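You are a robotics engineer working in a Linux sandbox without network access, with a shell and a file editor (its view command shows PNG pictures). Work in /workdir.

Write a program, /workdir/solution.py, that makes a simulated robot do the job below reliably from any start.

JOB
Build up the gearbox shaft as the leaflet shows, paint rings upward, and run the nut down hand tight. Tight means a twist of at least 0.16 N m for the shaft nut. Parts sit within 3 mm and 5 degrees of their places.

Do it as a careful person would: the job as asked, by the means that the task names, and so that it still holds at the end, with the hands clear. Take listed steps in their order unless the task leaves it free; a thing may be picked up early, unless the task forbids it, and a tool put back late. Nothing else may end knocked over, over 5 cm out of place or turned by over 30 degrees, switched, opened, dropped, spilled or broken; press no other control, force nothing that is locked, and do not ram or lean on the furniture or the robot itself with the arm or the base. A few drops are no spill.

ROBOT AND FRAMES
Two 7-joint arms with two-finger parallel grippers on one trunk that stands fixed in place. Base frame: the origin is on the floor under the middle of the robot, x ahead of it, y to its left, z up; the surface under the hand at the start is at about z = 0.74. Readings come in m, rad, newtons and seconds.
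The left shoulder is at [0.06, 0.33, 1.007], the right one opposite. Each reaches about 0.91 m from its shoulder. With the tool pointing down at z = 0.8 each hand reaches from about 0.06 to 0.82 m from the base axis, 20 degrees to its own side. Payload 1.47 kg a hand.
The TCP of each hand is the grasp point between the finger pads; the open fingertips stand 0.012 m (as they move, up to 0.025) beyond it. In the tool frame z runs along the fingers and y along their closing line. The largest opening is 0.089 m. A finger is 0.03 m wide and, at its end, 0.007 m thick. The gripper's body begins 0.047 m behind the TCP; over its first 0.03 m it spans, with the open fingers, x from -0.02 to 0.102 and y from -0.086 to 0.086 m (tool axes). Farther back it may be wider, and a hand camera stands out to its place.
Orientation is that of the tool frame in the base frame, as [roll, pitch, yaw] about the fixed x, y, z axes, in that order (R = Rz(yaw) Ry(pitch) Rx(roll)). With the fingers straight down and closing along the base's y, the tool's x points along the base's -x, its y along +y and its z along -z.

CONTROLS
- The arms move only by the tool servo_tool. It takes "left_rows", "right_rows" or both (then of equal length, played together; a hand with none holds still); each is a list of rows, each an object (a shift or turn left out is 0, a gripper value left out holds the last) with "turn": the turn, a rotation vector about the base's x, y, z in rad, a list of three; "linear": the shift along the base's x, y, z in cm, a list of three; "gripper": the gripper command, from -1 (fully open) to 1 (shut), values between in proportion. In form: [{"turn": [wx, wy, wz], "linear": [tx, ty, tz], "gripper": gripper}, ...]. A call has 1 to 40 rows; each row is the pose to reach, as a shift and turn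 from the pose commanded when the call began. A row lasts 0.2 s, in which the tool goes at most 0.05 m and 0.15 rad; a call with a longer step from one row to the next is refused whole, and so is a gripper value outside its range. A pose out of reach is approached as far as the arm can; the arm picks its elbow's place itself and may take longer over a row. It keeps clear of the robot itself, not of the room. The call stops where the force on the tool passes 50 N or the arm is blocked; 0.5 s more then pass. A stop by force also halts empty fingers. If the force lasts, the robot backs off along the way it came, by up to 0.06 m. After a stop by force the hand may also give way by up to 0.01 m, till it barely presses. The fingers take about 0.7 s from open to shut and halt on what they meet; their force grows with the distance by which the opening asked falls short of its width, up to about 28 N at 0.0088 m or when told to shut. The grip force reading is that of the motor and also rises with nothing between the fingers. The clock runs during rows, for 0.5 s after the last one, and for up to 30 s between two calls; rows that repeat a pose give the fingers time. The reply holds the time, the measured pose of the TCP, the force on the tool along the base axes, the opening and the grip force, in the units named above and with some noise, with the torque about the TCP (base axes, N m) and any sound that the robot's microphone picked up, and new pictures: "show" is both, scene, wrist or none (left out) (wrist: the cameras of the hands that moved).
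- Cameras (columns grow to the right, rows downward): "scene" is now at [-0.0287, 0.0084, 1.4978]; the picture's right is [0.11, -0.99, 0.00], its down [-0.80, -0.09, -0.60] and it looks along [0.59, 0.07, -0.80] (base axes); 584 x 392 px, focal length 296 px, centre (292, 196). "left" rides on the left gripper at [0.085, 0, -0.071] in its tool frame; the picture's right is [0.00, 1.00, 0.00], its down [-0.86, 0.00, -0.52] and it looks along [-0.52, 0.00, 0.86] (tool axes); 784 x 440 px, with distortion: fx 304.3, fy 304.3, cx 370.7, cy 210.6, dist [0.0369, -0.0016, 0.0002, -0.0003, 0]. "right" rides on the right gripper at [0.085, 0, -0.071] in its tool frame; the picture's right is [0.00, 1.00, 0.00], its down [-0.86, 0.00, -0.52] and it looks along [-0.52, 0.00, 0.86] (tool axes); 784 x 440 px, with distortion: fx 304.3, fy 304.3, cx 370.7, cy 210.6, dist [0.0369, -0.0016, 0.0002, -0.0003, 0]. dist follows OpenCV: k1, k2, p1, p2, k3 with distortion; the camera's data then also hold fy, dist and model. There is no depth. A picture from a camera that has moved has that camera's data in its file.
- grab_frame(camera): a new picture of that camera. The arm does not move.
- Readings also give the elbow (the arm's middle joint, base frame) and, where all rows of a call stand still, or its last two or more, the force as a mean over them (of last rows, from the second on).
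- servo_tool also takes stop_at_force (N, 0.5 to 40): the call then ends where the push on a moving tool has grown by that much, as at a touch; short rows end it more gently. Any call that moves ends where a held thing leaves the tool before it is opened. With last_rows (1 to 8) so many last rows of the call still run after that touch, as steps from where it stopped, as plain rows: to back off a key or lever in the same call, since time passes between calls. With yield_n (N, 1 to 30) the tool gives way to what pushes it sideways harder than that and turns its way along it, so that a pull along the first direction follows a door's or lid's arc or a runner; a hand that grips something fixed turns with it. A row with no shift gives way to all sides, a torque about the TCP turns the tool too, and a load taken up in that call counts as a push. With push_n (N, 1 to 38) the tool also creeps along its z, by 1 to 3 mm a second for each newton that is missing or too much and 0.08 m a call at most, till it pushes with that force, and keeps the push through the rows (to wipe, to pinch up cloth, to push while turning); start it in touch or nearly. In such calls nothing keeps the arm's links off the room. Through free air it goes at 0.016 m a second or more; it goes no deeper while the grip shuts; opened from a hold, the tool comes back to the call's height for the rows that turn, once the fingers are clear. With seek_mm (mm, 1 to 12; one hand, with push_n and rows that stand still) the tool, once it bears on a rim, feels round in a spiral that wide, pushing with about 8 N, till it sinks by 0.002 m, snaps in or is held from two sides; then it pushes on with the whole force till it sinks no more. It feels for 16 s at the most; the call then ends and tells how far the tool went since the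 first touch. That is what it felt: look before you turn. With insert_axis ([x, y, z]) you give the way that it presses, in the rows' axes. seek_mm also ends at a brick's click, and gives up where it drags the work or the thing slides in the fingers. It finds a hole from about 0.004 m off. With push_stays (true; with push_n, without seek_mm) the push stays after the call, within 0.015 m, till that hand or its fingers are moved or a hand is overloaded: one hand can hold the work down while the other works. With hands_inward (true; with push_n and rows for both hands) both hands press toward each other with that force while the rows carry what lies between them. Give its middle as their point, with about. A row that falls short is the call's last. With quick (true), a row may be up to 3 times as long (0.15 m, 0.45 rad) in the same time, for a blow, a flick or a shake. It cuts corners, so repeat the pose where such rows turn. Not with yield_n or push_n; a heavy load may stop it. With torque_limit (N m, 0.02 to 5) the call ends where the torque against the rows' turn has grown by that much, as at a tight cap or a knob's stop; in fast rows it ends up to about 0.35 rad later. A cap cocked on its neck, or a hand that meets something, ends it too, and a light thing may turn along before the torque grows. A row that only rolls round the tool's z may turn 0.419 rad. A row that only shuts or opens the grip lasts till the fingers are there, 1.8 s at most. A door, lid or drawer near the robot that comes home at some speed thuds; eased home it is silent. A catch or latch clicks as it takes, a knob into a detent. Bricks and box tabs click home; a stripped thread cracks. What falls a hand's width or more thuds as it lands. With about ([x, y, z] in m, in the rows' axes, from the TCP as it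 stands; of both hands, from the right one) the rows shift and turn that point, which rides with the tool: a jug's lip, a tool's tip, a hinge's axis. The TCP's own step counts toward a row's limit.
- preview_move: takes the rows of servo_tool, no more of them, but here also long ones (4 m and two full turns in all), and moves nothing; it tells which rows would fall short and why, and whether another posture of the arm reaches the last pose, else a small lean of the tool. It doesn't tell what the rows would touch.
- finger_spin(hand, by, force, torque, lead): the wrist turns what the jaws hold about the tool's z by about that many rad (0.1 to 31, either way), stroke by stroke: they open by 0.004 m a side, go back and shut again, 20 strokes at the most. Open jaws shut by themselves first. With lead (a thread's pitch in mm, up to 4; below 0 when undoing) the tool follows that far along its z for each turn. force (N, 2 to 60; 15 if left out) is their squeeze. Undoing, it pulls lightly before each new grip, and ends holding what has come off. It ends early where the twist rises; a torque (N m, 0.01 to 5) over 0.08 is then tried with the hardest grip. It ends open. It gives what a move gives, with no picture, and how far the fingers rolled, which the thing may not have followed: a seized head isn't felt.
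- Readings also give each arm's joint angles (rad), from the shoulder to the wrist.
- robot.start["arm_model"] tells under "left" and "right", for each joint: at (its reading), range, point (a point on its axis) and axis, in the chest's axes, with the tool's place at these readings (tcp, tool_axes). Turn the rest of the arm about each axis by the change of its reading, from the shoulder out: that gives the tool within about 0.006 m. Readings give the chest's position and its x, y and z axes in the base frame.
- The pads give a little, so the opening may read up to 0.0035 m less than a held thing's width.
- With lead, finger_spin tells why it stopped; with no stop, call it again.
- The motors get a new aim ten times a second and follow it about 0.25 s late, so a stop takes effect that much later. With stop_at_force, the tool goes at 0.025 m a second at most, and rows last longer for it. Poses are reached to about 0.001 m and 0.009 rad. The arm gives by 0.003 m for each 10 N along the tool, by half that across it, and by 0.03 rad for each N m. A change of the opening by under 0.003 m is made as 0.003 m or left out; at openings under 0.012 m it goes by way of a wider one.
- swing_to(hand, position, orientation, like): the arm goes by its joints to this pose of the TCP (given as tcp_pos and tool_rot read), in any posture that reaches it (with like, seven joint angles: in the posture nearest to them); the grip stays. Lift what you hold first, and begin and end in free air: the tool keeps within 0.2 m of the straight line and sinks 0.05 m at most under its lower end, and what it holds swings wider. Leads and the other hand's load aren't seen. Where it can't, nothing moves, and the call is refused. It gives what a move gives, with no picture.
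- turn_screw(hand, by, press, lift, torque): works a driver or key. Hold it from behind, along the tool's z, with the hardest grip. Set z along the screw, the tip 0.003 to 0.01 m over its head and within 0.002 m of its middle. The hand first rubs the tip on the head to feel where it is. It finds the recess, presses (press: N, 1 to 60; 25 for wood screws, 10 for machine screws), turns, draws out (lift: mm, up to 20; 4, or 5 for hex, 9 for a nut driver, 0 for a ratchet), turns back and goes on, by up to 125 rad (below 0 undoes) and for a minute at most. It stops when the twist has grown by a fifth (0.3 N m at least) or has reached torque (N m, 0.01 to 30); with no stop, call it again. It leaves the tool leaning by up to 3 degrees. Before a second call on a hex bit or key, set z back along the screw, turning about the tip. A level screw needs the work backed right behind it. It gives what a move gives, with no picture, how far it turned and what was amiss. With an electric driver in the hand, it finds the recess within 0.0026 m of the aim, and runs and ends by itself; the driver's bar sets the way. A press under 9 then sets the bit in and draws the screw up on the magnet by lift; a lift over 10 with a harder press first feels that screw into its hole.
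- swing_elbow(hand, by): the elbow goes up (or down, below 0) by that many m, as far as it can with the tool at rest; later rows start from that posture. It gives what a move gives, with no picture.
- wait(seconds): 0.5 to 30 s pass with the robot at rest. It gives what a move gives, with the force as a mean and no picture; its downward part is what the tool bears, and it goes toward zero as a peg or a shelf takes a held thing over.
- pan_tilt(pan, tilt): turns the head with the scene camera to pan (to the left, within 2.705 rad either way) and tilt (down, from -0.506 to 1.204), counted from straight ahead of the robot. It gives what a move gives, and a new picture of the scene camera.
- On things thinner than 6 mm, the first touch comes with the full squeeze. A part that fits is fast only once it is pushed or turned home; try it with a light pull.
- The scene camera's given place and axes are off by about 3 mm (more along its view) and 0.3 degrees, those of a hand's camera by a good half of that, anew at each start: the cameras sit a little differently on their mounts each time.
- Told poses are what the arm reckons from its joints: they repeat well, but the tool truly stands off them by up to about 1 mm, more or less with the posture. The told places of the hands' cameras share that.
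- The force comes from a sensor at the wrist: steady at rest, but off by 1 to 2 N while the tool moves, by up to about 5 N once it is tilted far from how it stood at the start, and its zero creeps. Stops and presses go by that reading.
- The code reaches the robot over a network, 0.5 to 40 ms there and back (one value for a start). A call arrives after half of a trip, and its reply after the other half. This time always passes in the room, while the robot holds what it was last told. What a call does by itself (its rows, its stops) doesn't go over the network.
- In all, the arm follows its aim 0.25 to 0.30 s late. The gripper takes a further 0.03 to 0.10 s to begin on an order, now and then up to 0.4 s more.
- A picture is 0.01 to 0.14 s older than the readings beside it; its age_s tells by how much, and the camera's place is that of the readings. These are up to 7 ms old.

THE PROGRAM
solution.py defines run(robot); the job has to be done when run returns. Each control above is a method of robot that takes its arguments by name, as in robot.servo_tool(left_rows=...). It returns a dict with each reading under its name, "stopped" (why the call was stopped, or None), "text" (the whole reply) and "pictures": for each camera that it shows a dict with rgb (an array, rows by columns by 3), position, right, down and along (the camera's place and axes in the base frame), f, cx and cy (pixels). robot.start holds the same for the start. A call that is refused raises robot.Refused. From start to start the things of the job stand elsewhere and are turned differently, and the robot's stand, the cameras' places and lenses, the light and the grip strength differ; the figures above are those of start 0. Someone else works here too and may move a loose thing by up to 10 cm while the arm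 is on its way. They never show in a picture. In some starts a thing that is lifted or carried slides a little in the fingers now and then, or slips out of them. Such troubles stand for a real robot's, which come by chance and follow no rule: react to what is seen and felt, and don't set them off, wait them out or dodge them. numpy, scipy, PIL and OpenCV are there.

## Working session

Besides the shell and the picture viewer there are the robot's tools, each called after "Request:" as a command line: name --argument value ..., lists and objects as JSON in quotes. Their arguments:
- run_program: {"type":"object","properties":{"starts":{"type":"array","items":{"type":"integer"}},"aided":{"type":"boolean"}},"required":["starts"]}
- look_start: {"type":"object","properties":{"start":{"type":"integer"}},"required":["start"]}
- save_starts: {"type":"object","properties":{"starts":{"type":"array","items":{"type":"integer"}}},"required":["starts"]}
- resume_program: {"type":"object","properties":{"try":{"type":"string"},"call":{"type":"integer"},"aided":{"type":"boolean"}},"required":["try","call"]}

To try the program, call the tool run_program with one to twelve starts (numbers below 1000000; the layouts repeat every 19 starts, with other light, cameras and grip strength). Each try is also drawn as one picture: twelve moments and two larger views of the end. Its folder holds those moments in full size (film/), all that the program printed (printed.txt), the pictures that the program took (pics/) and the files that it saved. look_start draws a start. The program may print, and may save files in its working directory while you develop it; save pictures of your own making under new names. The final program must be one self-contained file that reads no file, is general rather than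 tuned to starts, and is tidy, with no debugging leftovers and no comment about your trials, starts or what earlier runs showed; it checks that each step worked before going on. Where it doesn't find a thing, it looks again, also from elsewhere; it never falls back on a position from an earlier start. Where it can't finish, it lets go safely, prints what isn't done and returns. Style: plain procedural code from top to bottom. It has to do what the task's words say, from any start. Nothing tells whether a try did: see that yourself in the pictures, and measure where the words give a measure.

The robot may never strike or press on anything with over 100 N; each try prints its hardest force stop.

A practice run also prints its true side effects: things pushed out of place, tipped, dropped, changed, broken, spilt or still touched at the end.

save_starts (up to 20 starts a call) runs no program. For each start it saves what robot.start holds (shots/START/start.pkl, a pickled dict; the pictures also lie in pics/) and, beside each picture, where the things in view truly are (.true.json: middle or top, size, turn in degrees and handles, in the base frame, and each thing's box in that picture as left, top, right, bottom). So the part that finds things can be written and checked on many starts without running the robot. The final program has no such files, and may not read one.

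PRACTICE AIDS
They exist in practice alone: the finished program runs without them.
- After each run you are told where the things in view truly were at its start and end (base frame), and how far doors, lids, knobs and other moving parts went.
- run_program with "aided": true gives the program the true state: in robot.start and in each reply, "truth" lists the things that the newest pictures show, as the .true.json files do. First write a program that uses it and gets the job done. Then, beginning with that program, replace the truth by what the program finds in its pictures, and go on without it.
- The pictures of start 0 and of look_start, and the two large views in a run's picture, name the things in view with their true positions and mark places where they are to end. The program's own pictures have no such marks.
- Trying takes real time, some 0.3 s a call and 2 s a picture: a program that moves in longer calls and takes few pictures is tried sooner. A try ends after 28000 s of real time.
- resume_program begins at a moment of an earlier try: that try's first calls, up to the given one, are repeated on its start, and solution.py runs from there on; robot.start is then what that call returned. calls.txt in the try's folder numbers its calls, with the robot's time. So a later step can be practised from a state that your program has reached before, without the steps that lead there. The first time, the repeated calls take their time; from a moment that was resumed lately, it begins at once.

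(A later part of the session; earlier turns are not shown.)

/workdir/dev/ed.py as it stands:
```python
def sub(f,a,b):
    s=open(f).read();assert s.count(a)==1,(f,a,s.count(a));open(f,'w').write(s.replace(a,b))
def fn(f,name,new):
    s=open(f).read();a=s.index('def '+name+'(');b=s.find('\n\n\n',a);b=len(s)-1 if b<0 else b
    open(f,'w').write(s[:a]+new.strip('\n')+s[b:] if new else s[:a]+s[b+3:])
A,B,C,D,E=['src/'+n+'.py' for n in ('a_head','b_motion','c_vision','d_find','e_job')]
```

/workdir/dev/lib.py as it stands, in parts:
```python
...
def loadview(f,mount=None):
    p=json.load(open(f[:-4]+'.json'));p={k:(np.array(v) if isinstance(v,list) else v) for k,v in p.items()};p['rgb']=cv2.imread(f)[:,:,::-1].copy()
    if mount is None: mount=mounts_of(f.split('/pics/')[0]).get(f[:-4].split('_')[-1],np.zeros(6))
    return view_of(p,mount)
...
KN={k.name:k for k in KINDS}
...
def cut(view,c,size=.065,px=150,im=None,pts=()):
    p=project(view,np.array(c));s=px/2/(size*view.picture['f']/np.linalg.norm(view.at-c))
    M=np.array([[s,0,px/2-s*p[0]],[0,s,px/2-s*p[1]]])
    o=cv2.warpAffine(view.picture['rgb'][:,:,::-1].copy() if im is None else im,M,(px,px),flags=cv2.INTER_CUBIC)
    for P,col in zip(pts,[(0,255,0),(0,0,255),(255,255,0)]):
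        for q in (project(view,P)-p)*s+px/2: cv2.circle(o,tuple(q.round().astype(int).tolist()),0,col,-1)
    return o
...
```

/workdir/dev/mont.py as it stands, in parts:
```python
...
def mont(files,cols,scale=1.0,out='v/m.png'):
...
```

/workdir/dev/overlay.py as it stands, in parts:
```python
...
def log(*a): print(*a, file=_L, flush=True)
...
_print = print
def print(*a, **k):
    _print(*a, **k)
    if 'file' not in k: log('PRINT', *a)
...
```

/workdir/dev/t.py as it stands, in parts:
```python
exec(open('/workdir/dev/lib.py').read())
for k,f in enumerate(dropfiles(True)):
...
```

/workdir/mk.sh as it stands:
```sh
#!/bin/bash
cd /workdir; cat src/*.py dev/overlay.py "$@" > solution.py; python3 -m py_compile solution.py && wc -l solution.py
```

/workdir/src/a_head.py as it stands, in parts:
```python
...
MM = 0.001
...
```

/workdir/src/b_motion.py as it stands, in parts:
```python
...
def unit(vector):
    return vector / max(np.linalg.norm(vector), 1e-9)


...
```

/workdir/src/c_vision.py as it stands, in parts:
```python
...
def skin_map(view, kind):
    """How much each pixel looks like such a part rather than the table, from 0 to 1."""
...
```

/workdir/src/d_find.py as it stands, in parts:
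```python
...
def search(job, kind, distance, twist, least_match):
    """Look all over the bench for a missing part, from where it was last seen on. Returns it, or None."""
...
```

Request:
run_program --starts '[0,1,2,3,4,5]' --aided true

```text
start 0: the program crashed; ended at 3 s after 1 calls; force stops 0; side effects: none; picture: runs/029_start0/film.png
truly, at the start (base frame, m): thrust washer middle [0.395, 0.165, 0.754], turned -109.0 degrees; needle bearing middle [0.613, 0.185, 0.754], turned 88.0 degrees; red-ringed gear middle [0.446, 0.458, 0.754], turned -111.0 degrees; brass synchro ring middle [0.55, -0.237, 0.744], turned -159.0 degrees; synchro hub middle [0.671, 0.082, 0.746], turned -112.0 degrees; shift sleeve middle [0.648, -0.059, 0.752], turned 21.0 degrees; brass synchro ring middle [0.369, 0.312, 0.744], turned -5.0 degrees; needle bearing middle [0.339, 0.474, 0.754], turned 13.0 degrees; yellow-ringed gear middle [0.748, -0.279, 0.754], turned -67.0 degrees; thrust washer middle [0.356, -0.088, 0.754], turned -84.0 degrees; green-ringed gear middle [0.608, 0.265, 0.749], turned -108.0 degrees; spacer tube middle [0.497, -0.346, 0.748], turned -123.0 degrees; blue-ringed gear middle [0.54, -0.139, 0.749], turned -92.0 degrees; ball bearing middle [0.5, 0.254, 0.747], turned -162.0 degrees; white-ringed gear middle [0.569, 0.47, 0.749], turned 53.0 degrees; dark lock washer middle [0.37, -0.185, 0.754], turned -95.0 degrees
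truly, at the end (base frame, m): thrust washer middle [0.395, 0.165, 0.754], turned -109.0 degrees; needle bearing middle [0.613, 0.185, 0.754], turned 88.0 degrees; red-ringed gear middle [0.446, 0.458, 0.754], turned -111.0 degrees; brass synchro ring middle [0.55, -0.237, 0.744], turned -159.0 degrees; synchro hub middle [0.671, 0.082, 0.746], turned -112.0 degrees; shift sleeve middle [0.648, -0.059, 0.752], turned 21.0 degrees; brass synchro ring middle [0.369, 0.312, 0.744], turned -5.0 degrees; needle bearing middle [0.339, 0.474, 0.754], turned 13.0 degrees; yellow-ringed gear middle [0.748, -0.279, 0.754], turned -67.0 degrees; thrust washer middle [0.356, -0.088, 0.754], turned -84.0 degrees; green-ringed gear middle [0.608, 0.265, 0.749], turned -108.0 degrees; spacer tube middle [0.497, -0.346, 0.748], turned -123.0 degrees; blue-ringed gear middle [0.54, -0.139, 0.749], turned -92.0 degrees; ball bearing middle [0.5, 0.254, 0.747], turned -162.0 degrees; white-ringed gear middle [0.569, 0.47, 0.749], turned 53.0 degrees; dark lock washer middle [0.37, -0.185, 0.754], turned -95.0 degrees
Traceback (most recent call last):
  File "solution.py", line 1539, in run
    def run(robot): _run(_Count(robot))
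                    ~~~~^^^^^^^^^^^^^^^
  File "solution.py", line 1466, in run
    park(job, arm)
    ~~~~^^^^^^^^^^
  File "solution.py", line 435, in park
    log("  unwind", arm.name, reading(job, arm, "joint angles"))
    ~~~^^^^^^^^^^^^^^^^^^^^^^^^^^^^^^^^^^^^^^^^^^^^^^^^^^^^^^^^^
  File "solution.py", line 1486, in log
    def log(*a): print(*a, file=_L, flush=True)
                 ~~~~~^^^^^^^^^^^^^^^^^^^^^^^^^
TypeError: print() got an unexpected keyword argument 'file'

start 1: the program crashed; ended at 4 s after 1 calls; force stops 0; side effects: none; picture: runs/029_start1/film.png
truly, at the start (base frame, m): thrust washer middle [0.544, 0.202, 0.754], turned -76.0 degrees; needle bearing middle [0.746, -0.11, 0.754], turned 91.0 degrees; red-ringed gear middle [0.578, 0.303, 0.754], turned -12.0 degrees; brass synchro ring middle [0.494, -0.321, 0.744], turned -88.0 degrees; synchro hub middle [0.44, 0.371, 0.746], turned 141.0 degrees; shift sleeve middle [0.613, -0.197, 0.752], turned -70.0 degrees; brass synchro ring middle [0.688, 0.23, 0.744], turned -137.0 degrees; needle bearing middle [0.533, 0.414, 0.754], turned -18.0 degrees; yellow-ringed gear middle [0.602, -0.313, 0.754], turned -80.0 degrees; thrust washer middle [0.473, -0.11, 0.754], turned -58.0 degrees; green-ringed gear middle [0.725, 0.053, 0.749], turned 105.0 degrees; spacer tube middle [0.447, -0.394, 0.748], turned -65.0 degrees; blue-ringed gear middle [0.609, -0.098, 0.749], turned -39.0 degrees; ball bearing middle [0.724, 0.354, 0.747], turned 95.0 degrees; white-ringed gear middle [0.6, 0.449, 0.749], turned -92.0 degrees; dark lock washer middle [0.409, -0.205, 0.754], turned -77.0 degrees
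truly, at the end (base frame, m): thrust washer middle [0.544, 0.202, 0.754], turned -76.0 degrees; needle bearing middle [0.746, -0.11, 0.754], turned 91.0 degrees; red-ringed gear middle [0.578, 0.303, 0.754], turned -12.0 degrees; brass synchro ring middle [0.494, -0.321, 0.744], turned -88.0 degrees; synchro hub middle [0.44, 0.371, 0.746], turned 141.0 degrees; shift sleeve middle [0.613, -0.197, 0.752], turned -70.0 degrees; brass synchro ring middle [0.688, 0.23, 0.744], turned -137.0 degrees; needle bearing middle [0.533, 0.414, 0.754], turned -18.0 degrees; yellow-ringed gear middle [0.602, -0.313, 0.754], turned -80.0 degrees; thrust washer middle [0.473, -0.11, 0.754], turned -58.0 degrees; green-ringed gear middle [0.725, 0.053, 0.749], turned 105.0 degrees; spacer tube middle [0.447, -0.394, 0.748], turned -65.0 degrees; blue-ringed gear middle [0.609, -0.098, 0.749], turned -39.0 degrees; ball bearing middle [0.724, 0.354, 0.747], turned 95.0 degrees; white-ringed gear middle [0.6, 0.449, 0.749], turned -92.0 degrees; dark lock washer middle [0.409, -0.205, 0.754], turned -77.0 degrees
Traceback (most recent call last):
  File "solution.py", line 1539, in run
    def run(robot): _run(_Count(robot))
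                    ~~~~^^^^^^^^^^^^^^^
  File "solution.py", line 1466, in run
    park(job, arm)
    ~~~~^^^^^^^^^^
  File "solution.py", line 435, in park
    log("  unwind", arm.name, reading(job, arm, "joint angles"))
    ~~~^^^^^^^^^^^^^^^^^^^^^^^^^^^^^^^^^^^^^^^^^^^^^^^^^^^^^^^^^
  File "solution.py", line 1486, in log
    def log(*a): print(*a, file=_L, flush=True)
                 ~~~~~^^^^^^^^^^^^^^^^^^^^^^^^^
TypeError: print() got an unexpected keyword argument 'file'

start 2: the program crashed; ended at 4 s after 1 calls; force stops 0; side effects: none; picture: runs/029_start2/film.png
truly, at the start (base frame, m): thrust washer middle [0.458, 0.122, 0.754], turned -71.0 degrees; needle bearing middle [0.647, 0.149, 0.754], turned -66.0 degrees; red-ringed gear middle [0.745, 0.148, 0.754], turned 92.0 degrees; brass synchro ring middle [0.569, -0.429, 0.744], turned -167.0 degrees; synchro hub middle [0.49, 0.005, 0.746], turned -73.0 degrees; shift sleeve middle [0.659, -0.369, 0.752], turned -8.0 degrees; brass synchro ring middle [0.621, 0.448, 0.744], turned -119.0 degrees; needle bearing middle [0.738, 0.049, 0.754], turned -156.0 degrees; yellow-ringed gear middle [0.693, -0.245, 0.754], turned 143.0 degrees; thrust washer middle [0.487, -0.127, 0.754], turned -85.0 degrees; green-ringed gear middle [0.683, 0.303, 0.749], turned 150.0 degrees; spacer tube middle [0.492, -0.333, 0.748], turned 50.0 degrees; blue-ringed gear middle [0.703, -0.117, 0.749], turned 33.0 degrees; ball bearing middle [0.528, 0.409, 0.747], turned -144.0 degrees; white-ringed gear middle [0.564, 0.281, 0.749], turned -177.0 degrees; dark lock washer middle [0.578, -0.244, 0.754], turned -111.0 degrees
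truly, at the end (base frame, m): thrust washer middle [0.458, 0.122, 0.754], turned -71.0 degrees; needle bearing middle [0.647, 0.149, 0.754], turned -66.0 degrees; red-ringed gear middle [0.745, 0.148, 0.754], turned 92.0 degrees; brass synchro ring middle [0.569, -0.429, 0.744], turned -167.0 degrees; synchro hub middle [0.49, 0.005, 0.746], turned -73.0 degrees; shift sleeve middle [0.659, -0.369, 0.752], turned -8.0 degrees; brass synchro ring middle [0.621, 0.448, 0.744], turned -119.0 degrees; needle bearing middle [0.738, 0.049, 0.754], turned -156.0 degrees; yellow-ringed gear middle [0.693, -0.245, 0.754], turned 143.0 degrees; thrust washer middle [0.487, -0.127, 0.754], turned -85.0 degrees; green-ringed gear middle [0.683, 0.303, 0.749], turned 150.0 degrees; spacer tube middle [0.492, -0.333, 0.748], turned 50.0 degrees; blue-ringed gear middle [0.703, -0.117, 0.749], turned 33.0 degrees; ball bearing middle [0.528, 0.409, 0.747], turned -144.0 degrees; white-ringed gear middle [0.564, 0.281, 0.749], turned -177.0 degrees; dark lock washer middle [0.578, -0.244, 0.754], turned -111.0 degrees
Traceback (most recent call last):
  File "solution.py", line 1539, in run
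    def run(robot): _run(_Count(robot))
                    ~~~~^^^^^^^^^^^^^^^
  File "solution.py", line 1466, in run
    park(job, arm)
    ~~~~^^^^^^^^^^
  File "solution.py", line 435, in park
    log("  unwind", arm.name, reading(job, arm, "joint angles"))
    ~~~^^^^^^^^^^^^^^^^^^^^^^^^^^^^^^^^^^^^^^^^^^^^^^^^^^^^^^^^^
  File "solution.py", line 1486, in log
    def log(*a): print(*a, file=_L, flush=True)
                 ~~~~~^^^^^^^^^^^^^^^^^^^^^^^^^
TypeError: print() got an unexpected keyword argument 'file'

start 3: the program crashed; ended at 4 s after 1 calls; force stops 0; side effects: none; picture: runs/029_start3/film.png
truly, at the start (base frame, m): thrust washer middle [0.464, 0.147, 0.754], turned -96.0 degrees; needle bearing middle [0.377, -0.095, 0.754], turned 175.0 degrees; red-ringed gear middle [0.742, 0.383, 0.754], turned -30.0 degrees; brass synchro ring middle [0.609, -0.114, 0.744], turned -21.0 degrees; synchro hub middle [0.649, 0.27, 0.746], turned -173.0 degrees; shift sleeve middle [0.717, -0.183, 0.752], turned -36.0 degrees; brass synchro ring middle [0.568, 0.114, 0.744], turned 111.0 degrees; needle bearing middle [0.668, 0.118, 0.754], turned -171.0 degrees; yellow-ringed gear middle [0.685, -0.287, 0.754], turned 8.0 degrees; thrust washer middle [0.45, -0.124, 0.754], turned -73.0 degrees; green-ringed gear middle [0.458, 0.23, 0.749], turned -178.0 degrees; spacer tube middle [0.475, -0.334, 0.748], turned 147.0 degrees; blue-ringed gear middle [0.565, -0.235, 0.749], turned -114.0 degrees; ball bearing middle [0.555, 0.433, 0.747], turned -143.0 degrees; white-ringed gear middle [0.42, -0.018, 0.749], turned -62.0 degrees; dark lock washer middle [0.458, -0.212, 0.754], turned -78.0 degrees
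truly, at the end (base frame, m): thrust washer middle [0.464, 0.147, 0.754], turned -96.0 degrees; needle bearing middle [0.377, -0.095, 0.754], turned 175.0 degrees; red-ringed gear middle [0.742, 0.383, 0.754], turned -30.0 degrees; brass synchro ring middle [0.609, -0.114, 0.744], turned -21.0 degrees; synchro hub middle [0.649, 0.27, 0.746], turned -173.0 degrees; shift sleeve middle [0.717, -0.183, 0.752], turned -36.0 degrees; brass synchro ring middle [0.568, 0.114, 0.744], turned 111.0 degrees; needle bearing middle [0.668, 0.118, 0.754], turned -171.0 degrees; yellow-ringed gear middle [0.685, -0.287, 0.754], turned 8.0 degrees; thrust washer middle [0.45, -0.124, 0.754], turned -73.0 degrees; green-ringed gear middle [0.458, 0.23, 0.749], turned -178.0 degrees; spacer tube middle [0.475, -0.334, 0.748], turned 147.0 degrees; blue-ringed gear middle [0.565, -0.235, 0.749], turned -114.0 degrees; ball bearing middle [0.555, 0.433, 0.747], turned -143.0 degrees; white-ringed gear middle [0.42, -0.018, 0.749], turned -62.0 degrees; dark lock washer middle [0.458, -0.212, 0.754], turned -78.0 degrees
Traceback (most recent call last):
  File "solution.py", line 1539, in run
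    def run(robot): _run(_Count(robot))
                    ~~~~^^^^^^^^^^^^^^^
  File "solution.py", line 1466, in run
    park(job, arm)
    ~~~~^^^^^^^^^^
  File "solution.py", line 435, in park
    log("  unwind", arm.name, reading(job, arm, "joint angles"))
    ~~~^^^^^^^^^^^^^^^^^^^^^^^^^^^^^^^^^^^^^^^^^^^^^^^^^^^^^^^^^
  File "solution.py", line 1486, in log
    def log(*a): print(*a, file=_L, flush=True)
                 ~~~~~^^^^^^^^^^^^^^^^^^^^^^^^^
TypeError: print() got an unexpected keyword argument 'file'

start 4: the program crashed; ended at 4 s after 1 calls; force stops 0; side effects: none; picture: runs/029_start4/film.png
truly, at the start (base frame, m): thrust washer middle [0.373, 0.224, 0.754], turned -51.0 degrees; needle bearing middle [0.639, -0.088, 0.754], turned 65.0 degrees; red-ringed gear middle [0.531, 0.194, 0.754], turned -62.0 degrees; brass synchro ring middle [0.404, -0.392, 0.744], turned 51.0 degrees; synchro hub middle [0.611, 0.076, 0.746], turned 52.0 degrees; shift sleeve middle [0.557, -0.274, 0.752], turned 23.0 degrees; brass synchro ring middle [0.305, 0.324, 0.744], turned -72.0 degrees; needle bearing middle [0.702, 0.199, 0.754], turned 93.0 degrees; yellow-ringed gear middle [0.545, -0.143, 0.754], turned -20.0 degrees; thrust washer middle [0.398, -0.12, 0.754], turned -70.0 degrees; green-ringed gear middle [0.73, 0.365, 0.749], turned -150.0 degrees; spacer tube middle [0.312, -0.078, 0.748], turned -61.0 degrees; blue-ringed gear middle [0.337, 0.033, 0.749], turned -5.0 degrees; ball bearing middle [0.502, 0.392, 0.747], turned -36.0 degrees; white-ringed gear middle [0.383, 0.478, 0.749], turned -120.0 degrees; dark lock washer middle [0.435, -0.275, 0.754], turned -67.0 degrees
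truly, at the end (base frame, m): thrust washer middle [0.373, 0.224, 0.754], turned -51.0 degrees; needle bearing middle [0.639, -0.088, 0.754], turned 65.0 degrees; red-ringed gear middle [0.531, 0.194, 0.754], turned -62.0 degrees; brass synchro ring middle [0.404, -0.392, 0.744], turned 51.0 degrees; synchro hub middle [0.611, 0.076, 0.746], turned 52.0 degrees; shift sleeve middle [0.557, -0.274, 0.752], turned 23.0 degrees; brass synchro ring middle [0.305, 0.324, 0.744], turned -72.0 degrees; needle bearing middle [0.702, 0.199, 0.754], turned 93.0 degrees; yellow-ringed gear middle [0.545, -0.143, 0.754], turned -20.0 degrees; thrust washer middle [0.398, -0.12, 0.754], turned -70.0 degrees; green-ringed gear middle [0.73, 0.365, 0.749], turned -150.0 degrees; spacer tube middle [0.312, -0.078, 0.748], turned -61.0 degrees; blue-ringed gear middle [0.337, 0.033, 0.749], turned -5.0 degrees; ball bearing middle [0.502, 0.392, 0.747], turned -36.0 degrees; white-ringed gear middle [0.383, 0.478, 0.749], turned -120.0 degrees; dark lock washer middle [0.435, -0.275, 0.754], turned -67.0 degrees
Traceback (most recent call last):
  File "solution.py", line 1539, in run
    def run(robot): _run(_Count(robot))
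                    ~~~~^^^^^^^^^^^^^^^
  File "solution.py", line 1466, in run
    park(job, arm)
    ~~~~^^^^^^^^^^
  File "solution.py", line 435, in park
    log("  unwind", arm.name, reading(job, arm, "joint angles"))
    ~~~^^^^^^^^^^^^^^^^^^^^^^^^^^^^^^^^^^^^^^^^^^^^^^^^^^^^^^^^^
  File "solution.py", line 1486, in log
    def log(*a): print(*a, file=_L, flush=True)
                 ~~~~~^^^^^^^^^^^^^^^^^^^^^^^^^
TypeError: print() got an unexpected keyword argument 'file'

start 5: the program crashed; ended at 5 s after 1 calls; force stops 0; side effects: none; picture: runs/029_start5/film.png
truly, at the start (base frame, m): thrust washer middle [0.49, 0.036, 0.754], turned -83.0 degrees; needle bearing middle [0.531, -0.128, 0.754], turned 31.0 degrees; red-ringed gear middle [0.719, 0.116, 0.754], turned -178.0 degrees; brass synchro ring middle [0.553, -0.495, 0.744], turned 105.0 degrees; synchro hub middle [0.604, 0.209, 0.746], turned 9.0 degrees; shift sleeve middle [0.66, -0.463, 0.752], turned 9.0 degrees; brass synchro ring middle [0.512, 0.171, 0.744], turned -43.0 degrees; needle bearing middle [0.791, -0.061, 0.754], turned -155.0 degrees; yellow-ringed gear middle [0.687, -0.223, 0.754], turned 108.0 degrees; thrust washer middle [0.578, -0.252, 0.754], turned -93.0 degrees; green-ringed gear middle [0.63, 0.409, 0.749], turned 46.0 degrees; spacer tube middle [0.465, -0.272, 0.748], turned 167.0 degrees; blue-ringed gear middle [0.759, 0.028, 0.749], turned -88.0 degrees; ball bearing middle [0.48, 0.337, 0.747], turned 131.0 degrees; white-ringed gear middle [0.532, -0.053, 0.749], turned 74.0 degrees; dark lock washer middle [0.583, -0.329, 0.754], turned -83.0 degrees
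truly, at the end (base frame, m): thrust washer middle [0.49, 0.036, 0.754], turned -83.0 degrees; needle bearing middle [0.531, -0.128, 0.754], turned 31.0 degrees; red-ringed gear middle [0.719, 0.116, 0.754], turned -178.0 degrees; brass synchro ring middle [0.553, -0.495, 0.744], turned 105.0 degrees; synchro hub middle [0.604, 0.209, 0.746], turned 9.0 degrees; shift sleeve middle [0.66, -0.463, 0.752], turned 9.0 degrees; brass synchro ring middle [0.512, 0.171, 0.744], turned -43.0 degrees; needle bearing middle [0.791, -0.061, 0.754], turned -155.0 degrees; yellow-ringed gear middle [0.687, -0.223, 0.754], turned 108.0 degrees; thrust washer middle [0.578, -0.252, 0.754], turned -93.0 degrees; green-ringed gear middle [0.63, 0.409, 0.749], turned 46.0 degrees; spacer tube middle [0.465, -0.272, 0.748], turned 167.0 degrees; blue-ringed gear middle [0.759, 0.028, 0.749], turned -88.0 degrees; ball bearing middle [0.48, 0.337, 0.747], turned 131.0 degrees; white-ringed gear middle [0.532, -0.053, 0.749], turned 74.0 degrees; dark lock washer middle [0.583, -0.329, 0.754], turned -83.0 degrees
Traceback (most recent call last):
  File "solution.py", line 1539, in run
    def run(robot): _run(_Count(robot))
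                    ~~~~^^^^^^^^^^^^^^^
  File "solution.py", line 1466, in run
    park(job, arm)
    ~~~~^^^^^^^^^^
  File "solution.py", line 435, in park
    log("  unwind", arm.name, reading(job, arm, "joint angles"))
    ~~~^^^^^^^^^^^^^^^^^^^^^^^^^^^^^^^^^^^^^^^^^^^^^^^^^^^^^^^^^
  File "solution.py", line 1486, in log
    def log(*a): print(*a, file=_L, flush=True)
                 ~~~~~^^^^^^^^^^^^^^^^^^^^^^^^^
TypeError: print() got an unexpected keyword argument 'file'
```

```bash
cd /workdir && python3 - <<'E'
exec(open('dev/ed.py').read())
sub('dev/overlay.py',"def log(*a): print(*a, file=_L, flush=True)","def log(*a): _print(*a, file=_L, flush=True)")
E
./mk.sh dev/x5.py
```

```text
1573 solution.py
```

Request:
run_program --starts '[0,1]' --aided true

```text
start 0: the program ran to its end; ended at 3153 s after 1481 calls; force stops 0; side effects: gb fifth was dropped, not set down; gb sleeve was dropped, not set down; gb bearing was dropped, not set down; gb first was dropped, not set down; gb hub was dropped, not set down; gb second was dropped, not set down; picture: runs/030_start0/film.png
truly, at the start (base frame, m): thrust washer middle [0.395, 0.165, 0.754], turned -109.0 degrees; needle bearing middle [0.613, 0.185, 0.754], turned 88.0 degrees; red-ringed gear middle [0.446, 0.458, 0.754], turned -111.0 degrees; brass synchro ring middle [0.55, -0.237, 0.744], turned -159.0 degrees; synchro hub middle [0.671, 0.082, 0.746], turned -112.0 degrees; shift sleeve middle [0.648, -0.059, 0.752], turned 21.0 degrees; brass synchro ring middle [0.369, 0.312, 0.744], turned -5.0 degrees; needle bearing middle [0.339, 0.474, 0.754], turned 13.0 degrees; yellow-ringed gear middle [0.748, -0.279, 0.754], turned -67.0 degrees; thrust washer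 middle [0.356, -0.088, 0.754], turned -84.0 degrees; green-ringed gear middle [0.608, 0.265, 0.749], turned -108.0 degrees; spacer tube middle [0.497, -0.346, 0.748], turned -123.0 degrees; blue-ringed gear middle [0.54, -0.139, 0.749], turned -92.0 degrees; ball bearing middle [0.5, 0.254, 0.747], turned -162.0 degrees; white-ringed gear middle [0.569, 0.47, 0.749], turned 53.0 degrees; dark lock washer middle [0.37, -0.185, 0.754], turned -95.0 degrees
truly, at the end (base frame, m): red-ringed gear middle [0.534, 0.051, 0.804], turned -111.0 degrees; shift sleeve middle [0.534, 0.051, 0.822], turned 137.0 degrees; brass synchro ring middle [0.534, 0.05, 0.834], turned 23.0 degrees; yellow-ringed gear middle [0.534, 0.05, 0.844], turned 119.0 degrees; green-ringed gear middle [0.535, 0.05, 0.871], turned -150.0 degrees; blue-ringed gear middle [0.535, 0.05, 0.906], turned -103.0 degrees; ball bearing middle [0.535, 0.05, 0.923], turned 171.0 degrees; white-ringed gear middle [0.535, 0.05, 0.939], turned -100.0 degrees; dark lock washer middle [0.535, 0.05, 0.951], turned 47.0 degrees; shaft nut middle [0.535, 0.05, 0.961], turned 120.0 degrees
the shaft is built up and its nut is tight

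start 1: the program ran to its end; ended at 1594 s after 729 calls; force stops 0; side effects: none; picture: runs/030_start1/film.png
truly, at the start (base frame, m): thrust washer middle [0.544, 0.202, 0.754], turned -76.0 degrees; needle bearing middle [0.746, -0.11, 0.754], turned 91.0 degrees; red-ringed gear middle [0.578, 0.303, 0.754], turned -12.0 degrees; brass synchro ring middle [0.494, -0.321, 0.744], turned -88.0 degrees; synchro hub middle [0.44, 0.371, 0.746], turned 141.0 degrees; shift sleeve middle [0.613, -0.197, 0.752], turned -70.0 degrees; brass synchro ring middle [0.688, 0.23, 0.744], turned -137.0 degrees; needle bearing middle [0.533, 0.414, 0.754], turned -18.0 degrees; yellow-ringed gear middle [0.602, -0.313, 0.754], turned -80.0 degrees; thrust washer middle [0.473, -0.11, 0.754], turned -58.0 degrees; green-ringed gear middle [0.725, 0.053, 0.749], turned 105.0 degrees; spacer tube middle [0.447, -0.394, 0.748], turned -65.0 degrees; blue-ringed gear middle [0.609, -0.098, 0.749], turned -39.0 degrees; ball bearing middle [0.724, 0.354, 0.747], turned 95.0 degrees; white-ringed gear middle [0.6, 0.449, 0.749], turned -92.0 degrees; dark lock washer middle [0.409, -0.205, 0.754], turned -77.0 degrees
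truly, at the end (base frame, m): thrust washer middle [0.544, 0.202, 0.754], turned -76.0 degrees; red-ringed gear middle [0.585, 0.05, 0.804], turned -127.0 degrees; synchro hub middle [0.585, 0.05, 0.824], turned -104.0 degrees; shift sleeve middle [0.045, 0.176, 0.077], turned -38.0 degrees; brass synchro ring middle [0.688, 0.23, 0.744], turned -137.0 degrees; needle bearing middle [0.533, 0.414, 0.754], turned -18.0 degrees; yellow-ringed gear middle [0.602, -0.313, 0.754], turned -80.0 degrees; green-ringed gear middle [0.725, 0.053, 0.749], turned 105.0 degrees; spacer tube middle [0.447, -0.394, 0.748], turned -65.0 degrees; blue-ringed gear middle [0.621, -0.104, 0.749], turned -25.0 degrees; ball bearing middle [0.724, 0.354, 0.747], turned 95.0 degrees; white-ringed gear middle [0.6, 0.449, 0.749], turned -92.0 degrees; dark lock washer middle [0.409, -0.205, 0.754], turned -77.0 degrees; shaft nut middle [0.458, 0.268, 0.747], turned 57.0 degrees
the shift sleeve is nowhere in sight; not fitted: shift sleeve, synchr
```

```bash
cd /workdir; cat > dev/g.sh <<'E'
#!/bin/bash
# condensed log of recoveries
for r in "$@"; do echo "## $r"; grep -E '^(STEP|DROP|SLIP|PRINT|put|TOUCH|inspect|   ->|   spy over)' runs/$r/log.txt | python3 -c "
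import sys,re
for l in sys.stdin:
    l=re.sub(r'(\d+)\.\d*(?=[ \]])',lambda m:m[1] if int(m[1])>6 else m[0],l.rstrip());l=re.sub(r' +',' ',l)
    if l.startswith('STEP'): print();print(l[5:].split(' t ')[0],end=': ');continue
    if l=='PRINT dropped': continue
    if l.startswith('DROP'): l='DROP@'+l.split('call ')[1]
    if l.startswith('inspect'): l=re.sub(r'inspect [a-z ]+','i',l)
    m=re.search(r'spy over off \[(.*?)\] tilt (\d+)',l)
    if m:
        if max(abs(float(x)) for x in m[1].split())<1.6 and int(m[2]) in (0,1,179,180): continue
    print(l.strip(),end=' | ')
print()
"; done
E
chmod +x dev/g.sh; dev/g.sh 030_start0 030_start1
```

```text
## 030_start0

thrust washer 46: 
needle bearing 50: SLIP needle bearing [-90 184 45] 164 ng left the tool; the commanded pose is now the measured one | PRINT the needle bearing slipped out of the fingers | i3 [-101 238 14] [0.06 0.03 1. ] 0.82 [] | -> True tilt 0 true 0 err [ 0.92 -0.16 0. ] call 122 | 
red gear 50: DROP@160 | i3 [ -2.57 116 9] [ 0.07 -0. 1. ] 0.81 [0.61, 0.59, 0.61] | -> True tilt 0 true 0 err [-0.34 -1.51 0. ] call 176 | 
synchro ring 70: 
synchro hub 78: i3 [165 110 7] [ 0.04 -0.06 1. ] 0.84 [] | -> True tilt 0 true 0 err [-0.09 -1.38 0. ] call 251 | DROP@262 | i3 [ 0.74 144 6.32] [ 0.04 -0.02 1. ] 0.83 [] | -> True tilt 0 true 0 err [-0.97 -0.77 0. ] call 281 | 
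shift sleeve 70: DROP@321 | -> False tilt 90 none call 385 | PRINT the shift sleeve is not on the shaft | i3 [ 169 -190 36] [-0.56 -0.83 -0.02] 0.26 [] | -> True tilt 89 true 90 err [ 2.27 -1.22 5.86] call 452 | put [ 0.61 -0.3 0.76 3.3 -0.84] [ 120 -200 0.] [-0. 0. 1.] | PRINT the shift sleeve had to be laid down anew | i3 [ 124 -196 11] [0.02 0.02 1. ] 0.49 [] | -> True tilt 0 ? call 476 | 
synchro ring 90: DROP@518 | i3 [-57 101 5.32] [ 0.03 -0.01 1. ] 0.67 [] | -> True tilt 0 true 0 err [-0.22 -0.46 0. ] call 532 | 
needle bearing 90: i3 [ 77 134 13] [0.03 0.01 1. ] 0.93 [] | -> True tilt 0 true 0 err [-0.89 -1.07 0. ] call 580 | SLIP needle bearing [ 77 134 46] 1207 ng left the tool; the commanded pose is now the measured one | PRINT the needle bearing slipped out of the fingers | i3 [91 96 16] [ 0.45 -0.89 -0.02] 0.93 [] | -> True tilt 89 true 90 err [-0.24 -0.97 0.77] call 603 | put [ 0.57 -0.29 0.77 0.51 0.65] [ 80 120 0.] [0. 0. 1.] | PRINT the needle bearing had to be laid down anew | i3 [ 80 120 14] [0.05 0.01 1. ] 0.93 [] | -> True tilt 0 true 180 err [ 0.71 -1.36 0. ] call 627 | DROP@637 | i3 [ 67 113 16] [-0.99 0.16 -0.04] 0.92 [] | -> True tilt 88 true 90 err [ 0.63 -1.31 0.42] call 649 | put [ 0.53 -0.28 0.77 5.28 0.71] [ 40 120 0.] [0. 0. 1.] | PRINT the needle bearing had to be laid down anew | i3 [ 40 119 14] [ 0. -0. 1.] 0.96 [] | -> True tilt 0 true 0 err [-0.68 -1.33 0. ] call 676 | 
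yellow gear 90: DROP@714 | i2 [254 199 10] [-0.06 0.01 1. ] 0.63 [-0.22, -0.22] | -> True tilt 180 ? call 757 | put [ 0.6 -0.28 0.78 0.51 0.71] [103 116 36 ] [0.97 0.23 0. ] | PRINT the yellow gear had to be laid down anew | i3 [116 122 48] [-0.99 -0.11 -0.12] 0.42 [-0.1, 0.05, 0.07] | -> True tilt 97 true 90 err [ 2.35 1.17 12] call 783 | put [ 0.61 -0.26 0.76 2.9 -0.9 ] [120 120 0.] [ 0. -0. 1.] | PRINT the yellow gear had to be laid down anew | i3 [131 113 12] [ 0.1 -0.05 0.99] 0.88 [-0.2, -0.23, -0.23] | -> True tilt 180 true 180 err [-0.46 -2.21 0. ] call 811 | put [ 0.6 -0.28 0.78 0.51 0.71] [103 116 36 ] [0.97 0.23 0. ] | PRINT the yellow gear had to be laid down anew | i3 [117 122 46] [0.99 0.06 0.1 ] 0.42 [0.11, -0.05, -0.05] | -> True tilt 84 true 90 err [-3.7 1.07 10] call 835 | put [ 0.61 -0.27 0.76 3.3 -0.9 ] [120 120 0.] [ 0. -0. 1.] | PRINT the yellow gear had to be laid down anew | i3 [124 116 20] [ 0.06 -0.07 1. ] 0.81 [0.61, 0.58, 0.46] | -> True tilt 6 true 0 err [-0.89 -1.76 3.64] call 860 | put [ 0.61 -0.26 0.76 5.69 0.1 ] [120 120 0.] [-0. -0. 1.] | PRINT the yellow gear had to be laid down anew | i3 [121 120 20] [ 0.13 -0.01 0.99] 0.82 [0.52, 0.61, 0.38] | -> True tilt 8 true 0 err [ 0.11 -0.56 3.26] call 888 | put [ 0.61 -0.27 0.76 3.3 -0.14] [120 120 0.] [0. 0. 1.] | PRINT the yellow gear had to be laid down anew | i3 [121 120 20] [ 0.1 -0.03 0.99] 0.8 [0.53, 0.61, 0.6] | -> True tilt 6 true 0 err [ 0.51 -1.29 3.54] call 913 | put [ 0.61 -0.27 0.76 3.3 -0.11] [120 120 0.] [0. 0. 1.] | PRINT the yellow gear had to be laid down anew | i3 [118 119 19] [ 0.08 -0.08 0.99] 0.81 [0.62, 0.36, -0.0] | -> True tilt 0 true 0 err [-1.13 -2.14 0. ] call 938 | spy over off [ 1.6 0.77 -0.5 ] tilt 0 | 
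thrust washer 118: DROP@978 | i3 [-188 -11 1.59] [0.02 0.02 1. ] 0.4 [] | -> True tilt 0 true 0 err [ 0.24 -0.52 0. ] call 1006 | TOUCH 1.0696903444524786 | 
green gear 122: 
spacer tube 141: 
blue gear 157: DROP@1104 | i3 [ -4.77 -101 7] [-0.02 -0.04 1. ] 0.75 [0.62, 0.62, 0.65] | -> True tilt 0 true 0 err [-1.07 -0. 0.5 ] call 1116 | 
ball bearing 176: DROP@1157 | i3 [ -3. 115 8] [0.02 0.05 1. ] 0.78 [] | -> True tilt 0 true 0 err [-1.27 -0.2 0. ] call 1169 | 
white gear 190: DROP@1223 | i3 [ -5.2 160 14] [ 0.12 -0.09 0.99] 0.81 [-0.2, -0.23, -0.22] | -> True tilt 180 true 180 err [-0.55 -1.69 0.5 ] call 1245 | put [ 0.48 -0.23 0.77 5.68 0.71] [ -4.71 165 26 ] [ 0.67 -0.74 0. ] | PRINT the white gear had to be laid down anew | i3 [ -1.01 162 30] [-0.58 0.64 -0.5 ] 0.45 [0.02, -0.09, -0.03] | -> True tilt 60 true 90 err [-2.91 1.22 5.71] call 1273 | put [ 0.48 -0.25 0.77 2.9 -0.9 ] [ 0. 160 0.] [ 0. -0. 1.] | PRINT the white gear had to be laid down anew | i3 [ 0.24 158 8] [ 0.08 -0.07 0.99] 0.82 [0.61, 0.68, -0.22] | -> True tilt 0 true 0 err [-1.11 -1.94 0.5 ] call 1295 | 
lock washer 209: DROP@1334 | i3 [-59 233 34] [-0.39 -0.76 -0.53] 0.51 [] | -> True tilt 58 none call 1350 | PRINT the fingers missed the lock washer | i3 [-40 248 60] [0.34 0.77 0.54] 0.37 [] | -> True tilt 58 none call 1367 | PRINT the fingers missed the lock washer | i3 [-27 261 77] [0.34 0.8 0.49] 0.28 [] | -> True tilt 61 none call 1384 | PRINT the fingers missed the lock washer | i3 [-25 267 81] [0.28 0.86 0.43] 0.16 [] | -> False tilt 61 none call 1401 | i3 [-162 449 21] [-0.86 0.11 0.5 ] -0.09 [] | -> False tilt 90 none call 1420 | i3 [-149 71 1.92] [ 0.05 -0.03 1. ] 0.79 [] | -> True tilt 0 true 180 err [-0.69 -1.07 0. ] call 1433 | TOUCH 1.5158819811185165 | 
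shaft nut 214: PRINT the shaft is built up and its nut is tight | 
## 030_start1

thrust washer 46: 
needle bearing 50: 
red gear 50: DROP@141 | i3 [ 6.49 -198 17] [-0.13 -0.21 0.97] 0.6 [0.65, 0.38, 0.46] | -> True tilt 14 true 14 err [ 0.02 -0.31 0.16] call 159 | put [ 0.67 -0.28 0.75 2.5 -0.05] [ 120 -200 0.] [ 0. -0. 1.] | PRINT the red gear had to be laid down anew | i3 [ 118 -200 7] [ 0.02 -0.02 1. ] 0.79 [0.57, 0.64, 0.65] | -> True tilt 0 true 0 err [-0.84 -0.74 0. ] call 182 | 
synchro ring 70: 
synchro hub 78: DROP@254 | i3 [-116 -36 5.55] [ 0.02 -0.01 1. ] 0.83 [] | -> True tilt 0 ? call 268 | 
shift sleeve 70: i3 [ 32 -271 11] [ 0. -0.01 1. ] 0.41 [] | -> True tilt 0 true 0 err [0. 1.14 0. ] call 305 | DROP@315 | PRINT the shift sleeve is not on the shaft | i3 [239 414 36] [0.56 0.79 0.24] -0.13 [] | -> False tilt 90 none call 447 | i2 [ 300 -223 42] [0.35 0.9 0.25] 0.2 [] | -> False tilt 90 none call 479 | -> False tilt 90 none call 479 | PRINT the shift sleeve is not on the shaft | i2 [ 288 -232 56] [-0.33 0.48 0.81] 0.21 [] | -> True tilt 36 none call 569 | PRINT the shift sleeve is out of reach | i2 [ 304 -223 50] [0.38 0.92 0.12] 0.21 [] | -> True tilt 83 none call 581 | PRINT the shift sleeve is out of reach | i2 [ 302 -225 56] [-0.33 -0.94 -0. ] 0.21 [] | -> True tilt 90 none call 593 | PRINT the shift sleeve is out of reach | i2 [ 300 -226 57] [0.38 0.92 0.12] 0.2 [] | -> True tilt 83 none call 605 | PRINT the shift sleeve is out of reach | i2 [ 300 -225 59] [0.38 0.92 0.02] 0.2 [] | -> True tilt 89 none call 617 | PRINT the shift sleeve is out of reach | i2 [ 297 -226 59] [0.44 0.88 0.15] 0.2 [] | -> False tilt 89 none call 629 | -> False tilt 90 none call 632 | i2 [ 291 -225 51] [0.38 0.88 0.27] 0.18 [] | -> False tilt 90 none call 643 | i2 [ 298 -222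 45 ] [0.27 0.94 0.2 ] 0.2 [] | -> False tilt 90 none call 660 | PRINT the shift sleeve is not on the shaft | PRINT the shift sleeve is nowhere in sight; not fitted: shift sleeve, synchro ring, needle bearing, yellow gear, thrust washer, green gear, spacer tube, blue gear, ball bearing, white gear, lock washer, shaft nut | 
```

```bash
cd /workdir && ls runs/030_start0/pics | head -5; ls runs/030_start0/pics | wc -l; sed -n '775,783p' runs/030_start0/calls.txt | cut -c1-150; cat dev/mont.py; ls runs/030_start0/pics | tail -4
```

```text
000_left.json
000_left.png
000_right.json
000_right.png
000_scene.json
424
775 1623.9 s preview_move
776 1628.9 s servo_tool
777 1628.9 s grab_frame
778 1629.0 s preview_move
779 1632.4 s servo_tool
780 1632.4 s grab_frame
781 1632.5 s preview_move
782 1635.9 s servo_tool
783 1635.9 s grab_frame
import cv2,numpy as np,sys
def mont(files,cols,scale=1.0,out='v/m.png'):
    ims=[cv2.imread(f) if isinstance(f,str) else f for f in files]
    ims=[cv2.resize(i,None,fx=scale,fy=scale,interpolation=cv2.INTER_AREA if scale<1 else cv2.INTER_CUBIC) for i in ims]
    h=max(i.shape[0] for i in ims);w=max(i.shape[1] for i in ims)
    rows=(len(ims)+cols-1)//cols
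    M=np.zeros((rows*h,cols*w,3),np.uint8)
    for k,i in enumerate(ims):
        M[k//cols*h:k//cols*h+i.shape[0],k%cols*w:k%cols*w+i.shape[1]]=i
    cv2.imwrite(out,M)
if __name__=='__main__':
    mont(sys.argv[4:],int(sys.argv[2]),float(sys.argv[3]),sys.argv[1])
996_left.json
996_left.png
999_left.json
999_left.png
```

```bash
cd /workdir && ls runs/030_start0/pics | grep -E '^(77|78)' | tr '\n' ' '; cat >> dev/lib.py <<'E'
def inspections(run):
    """(kind name, est middle, call, true tilt, true centre err, views files) for each logged inspection"""
    L=open(run+'/log.txt').read().split('\n');R=[]
    shaft=np.array(re.findall(r'\[([^\]]*)\]',[l for l in L if 'mounts' in l][0])[0].split(),float)*MM
    pics=sorted((int(f.split('/')[-1].split('_')[0]),f) for f in glob.glob(run+'/pics/*.png') if 'scene' not in f)
    for a,b in zip(L,L[1:]):
        m=re.match(r'inspect ([a-z ]+) (\d) \[(.*?)\] \[(.*?)\]',a)
        if m:
            call=int(b.split('call ')[1]);fs=[f for n,f in pics if n<=call][-int(m[2]):]
            t=re.search(r'true (\d+) err \[(.*?)\]',b)
            R.append(SimpleNamespace(run=run,kind=KN[m[1]],mid=shaft+np.array(m[3].split(),float)*MM,axis=unit(np.array(m[4].split(),float)),call=call,files=fs,tilt=t and int(t[1]),err=t and np.array(t[2].split(),float),none='none' in b,shaft=shaft))
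    return R
E
cat > dev/t3.py <<'E'
exec(open('/workdir/dev/lib.py').read())
ims=[]
for run,calls in (('runs/030_start0',(783,835,1273,860,452,1350,1367)),('runs/030_start1',(569,))):
  for I in inspections(run):
    if I.call in calls:
        V=[loadview(f) for f in I.files];V=(V+V)[:3]
        ims+=[cut(v,I.mid,px=170) for v in V]+[cut(v,I.mid,px=170,im=cv2.cvtColor((skin_map(v,I.kind)*255).astype(np.uint8),cv2.COLOR_GRAY2BGR)) for v in V]
mont(ims,6)
E
python3 dev/t3.py
```

```text
780_right.json 780_right.png 786_right.json 786_right.png 789_right.json 789_right.png 
```

View /workdir/v/m.png

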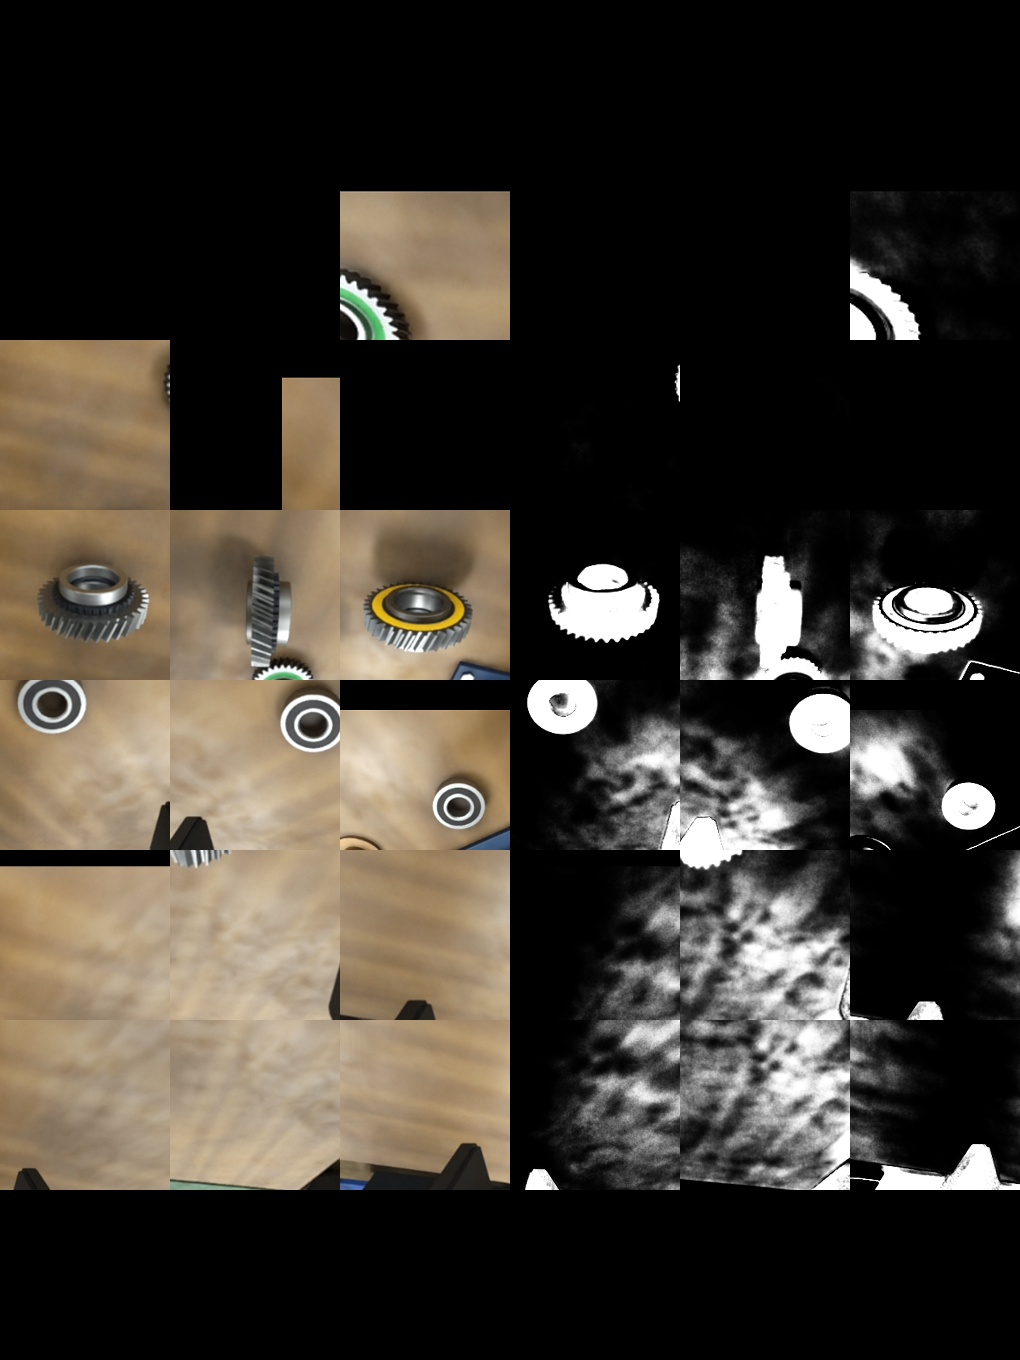

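```bash
cd /workdir && python3 - <<'E'
exec(open('dev/ed.py').read())
sub('dev/lib.py',"""    pics=sorted((int(f.split('/')[-1].split('_')[0]),f) for f in glob.glob(run+'/pics/*.png') if 'scene' not in f)
""","""    pics=sorted((int(f.split('/')[-1].split('_')[0]),f) for f in glob.glob(run+'/pics/*.png'))[3:]
    calls=[int(l.split()[0]) for l in open(run+'/calls.txt') if 'grab_frame' in l or 'pan_tilt' in l]
    if len(calls)!=len(pics): print('pics/calls',len(pics),len(calls))
    pics=[(n,f) for n,(_,f) in zip(calls,pics) if 'scene' not in f]
""")
E
python3 dev/t3.py
```

```text
(no output)
```

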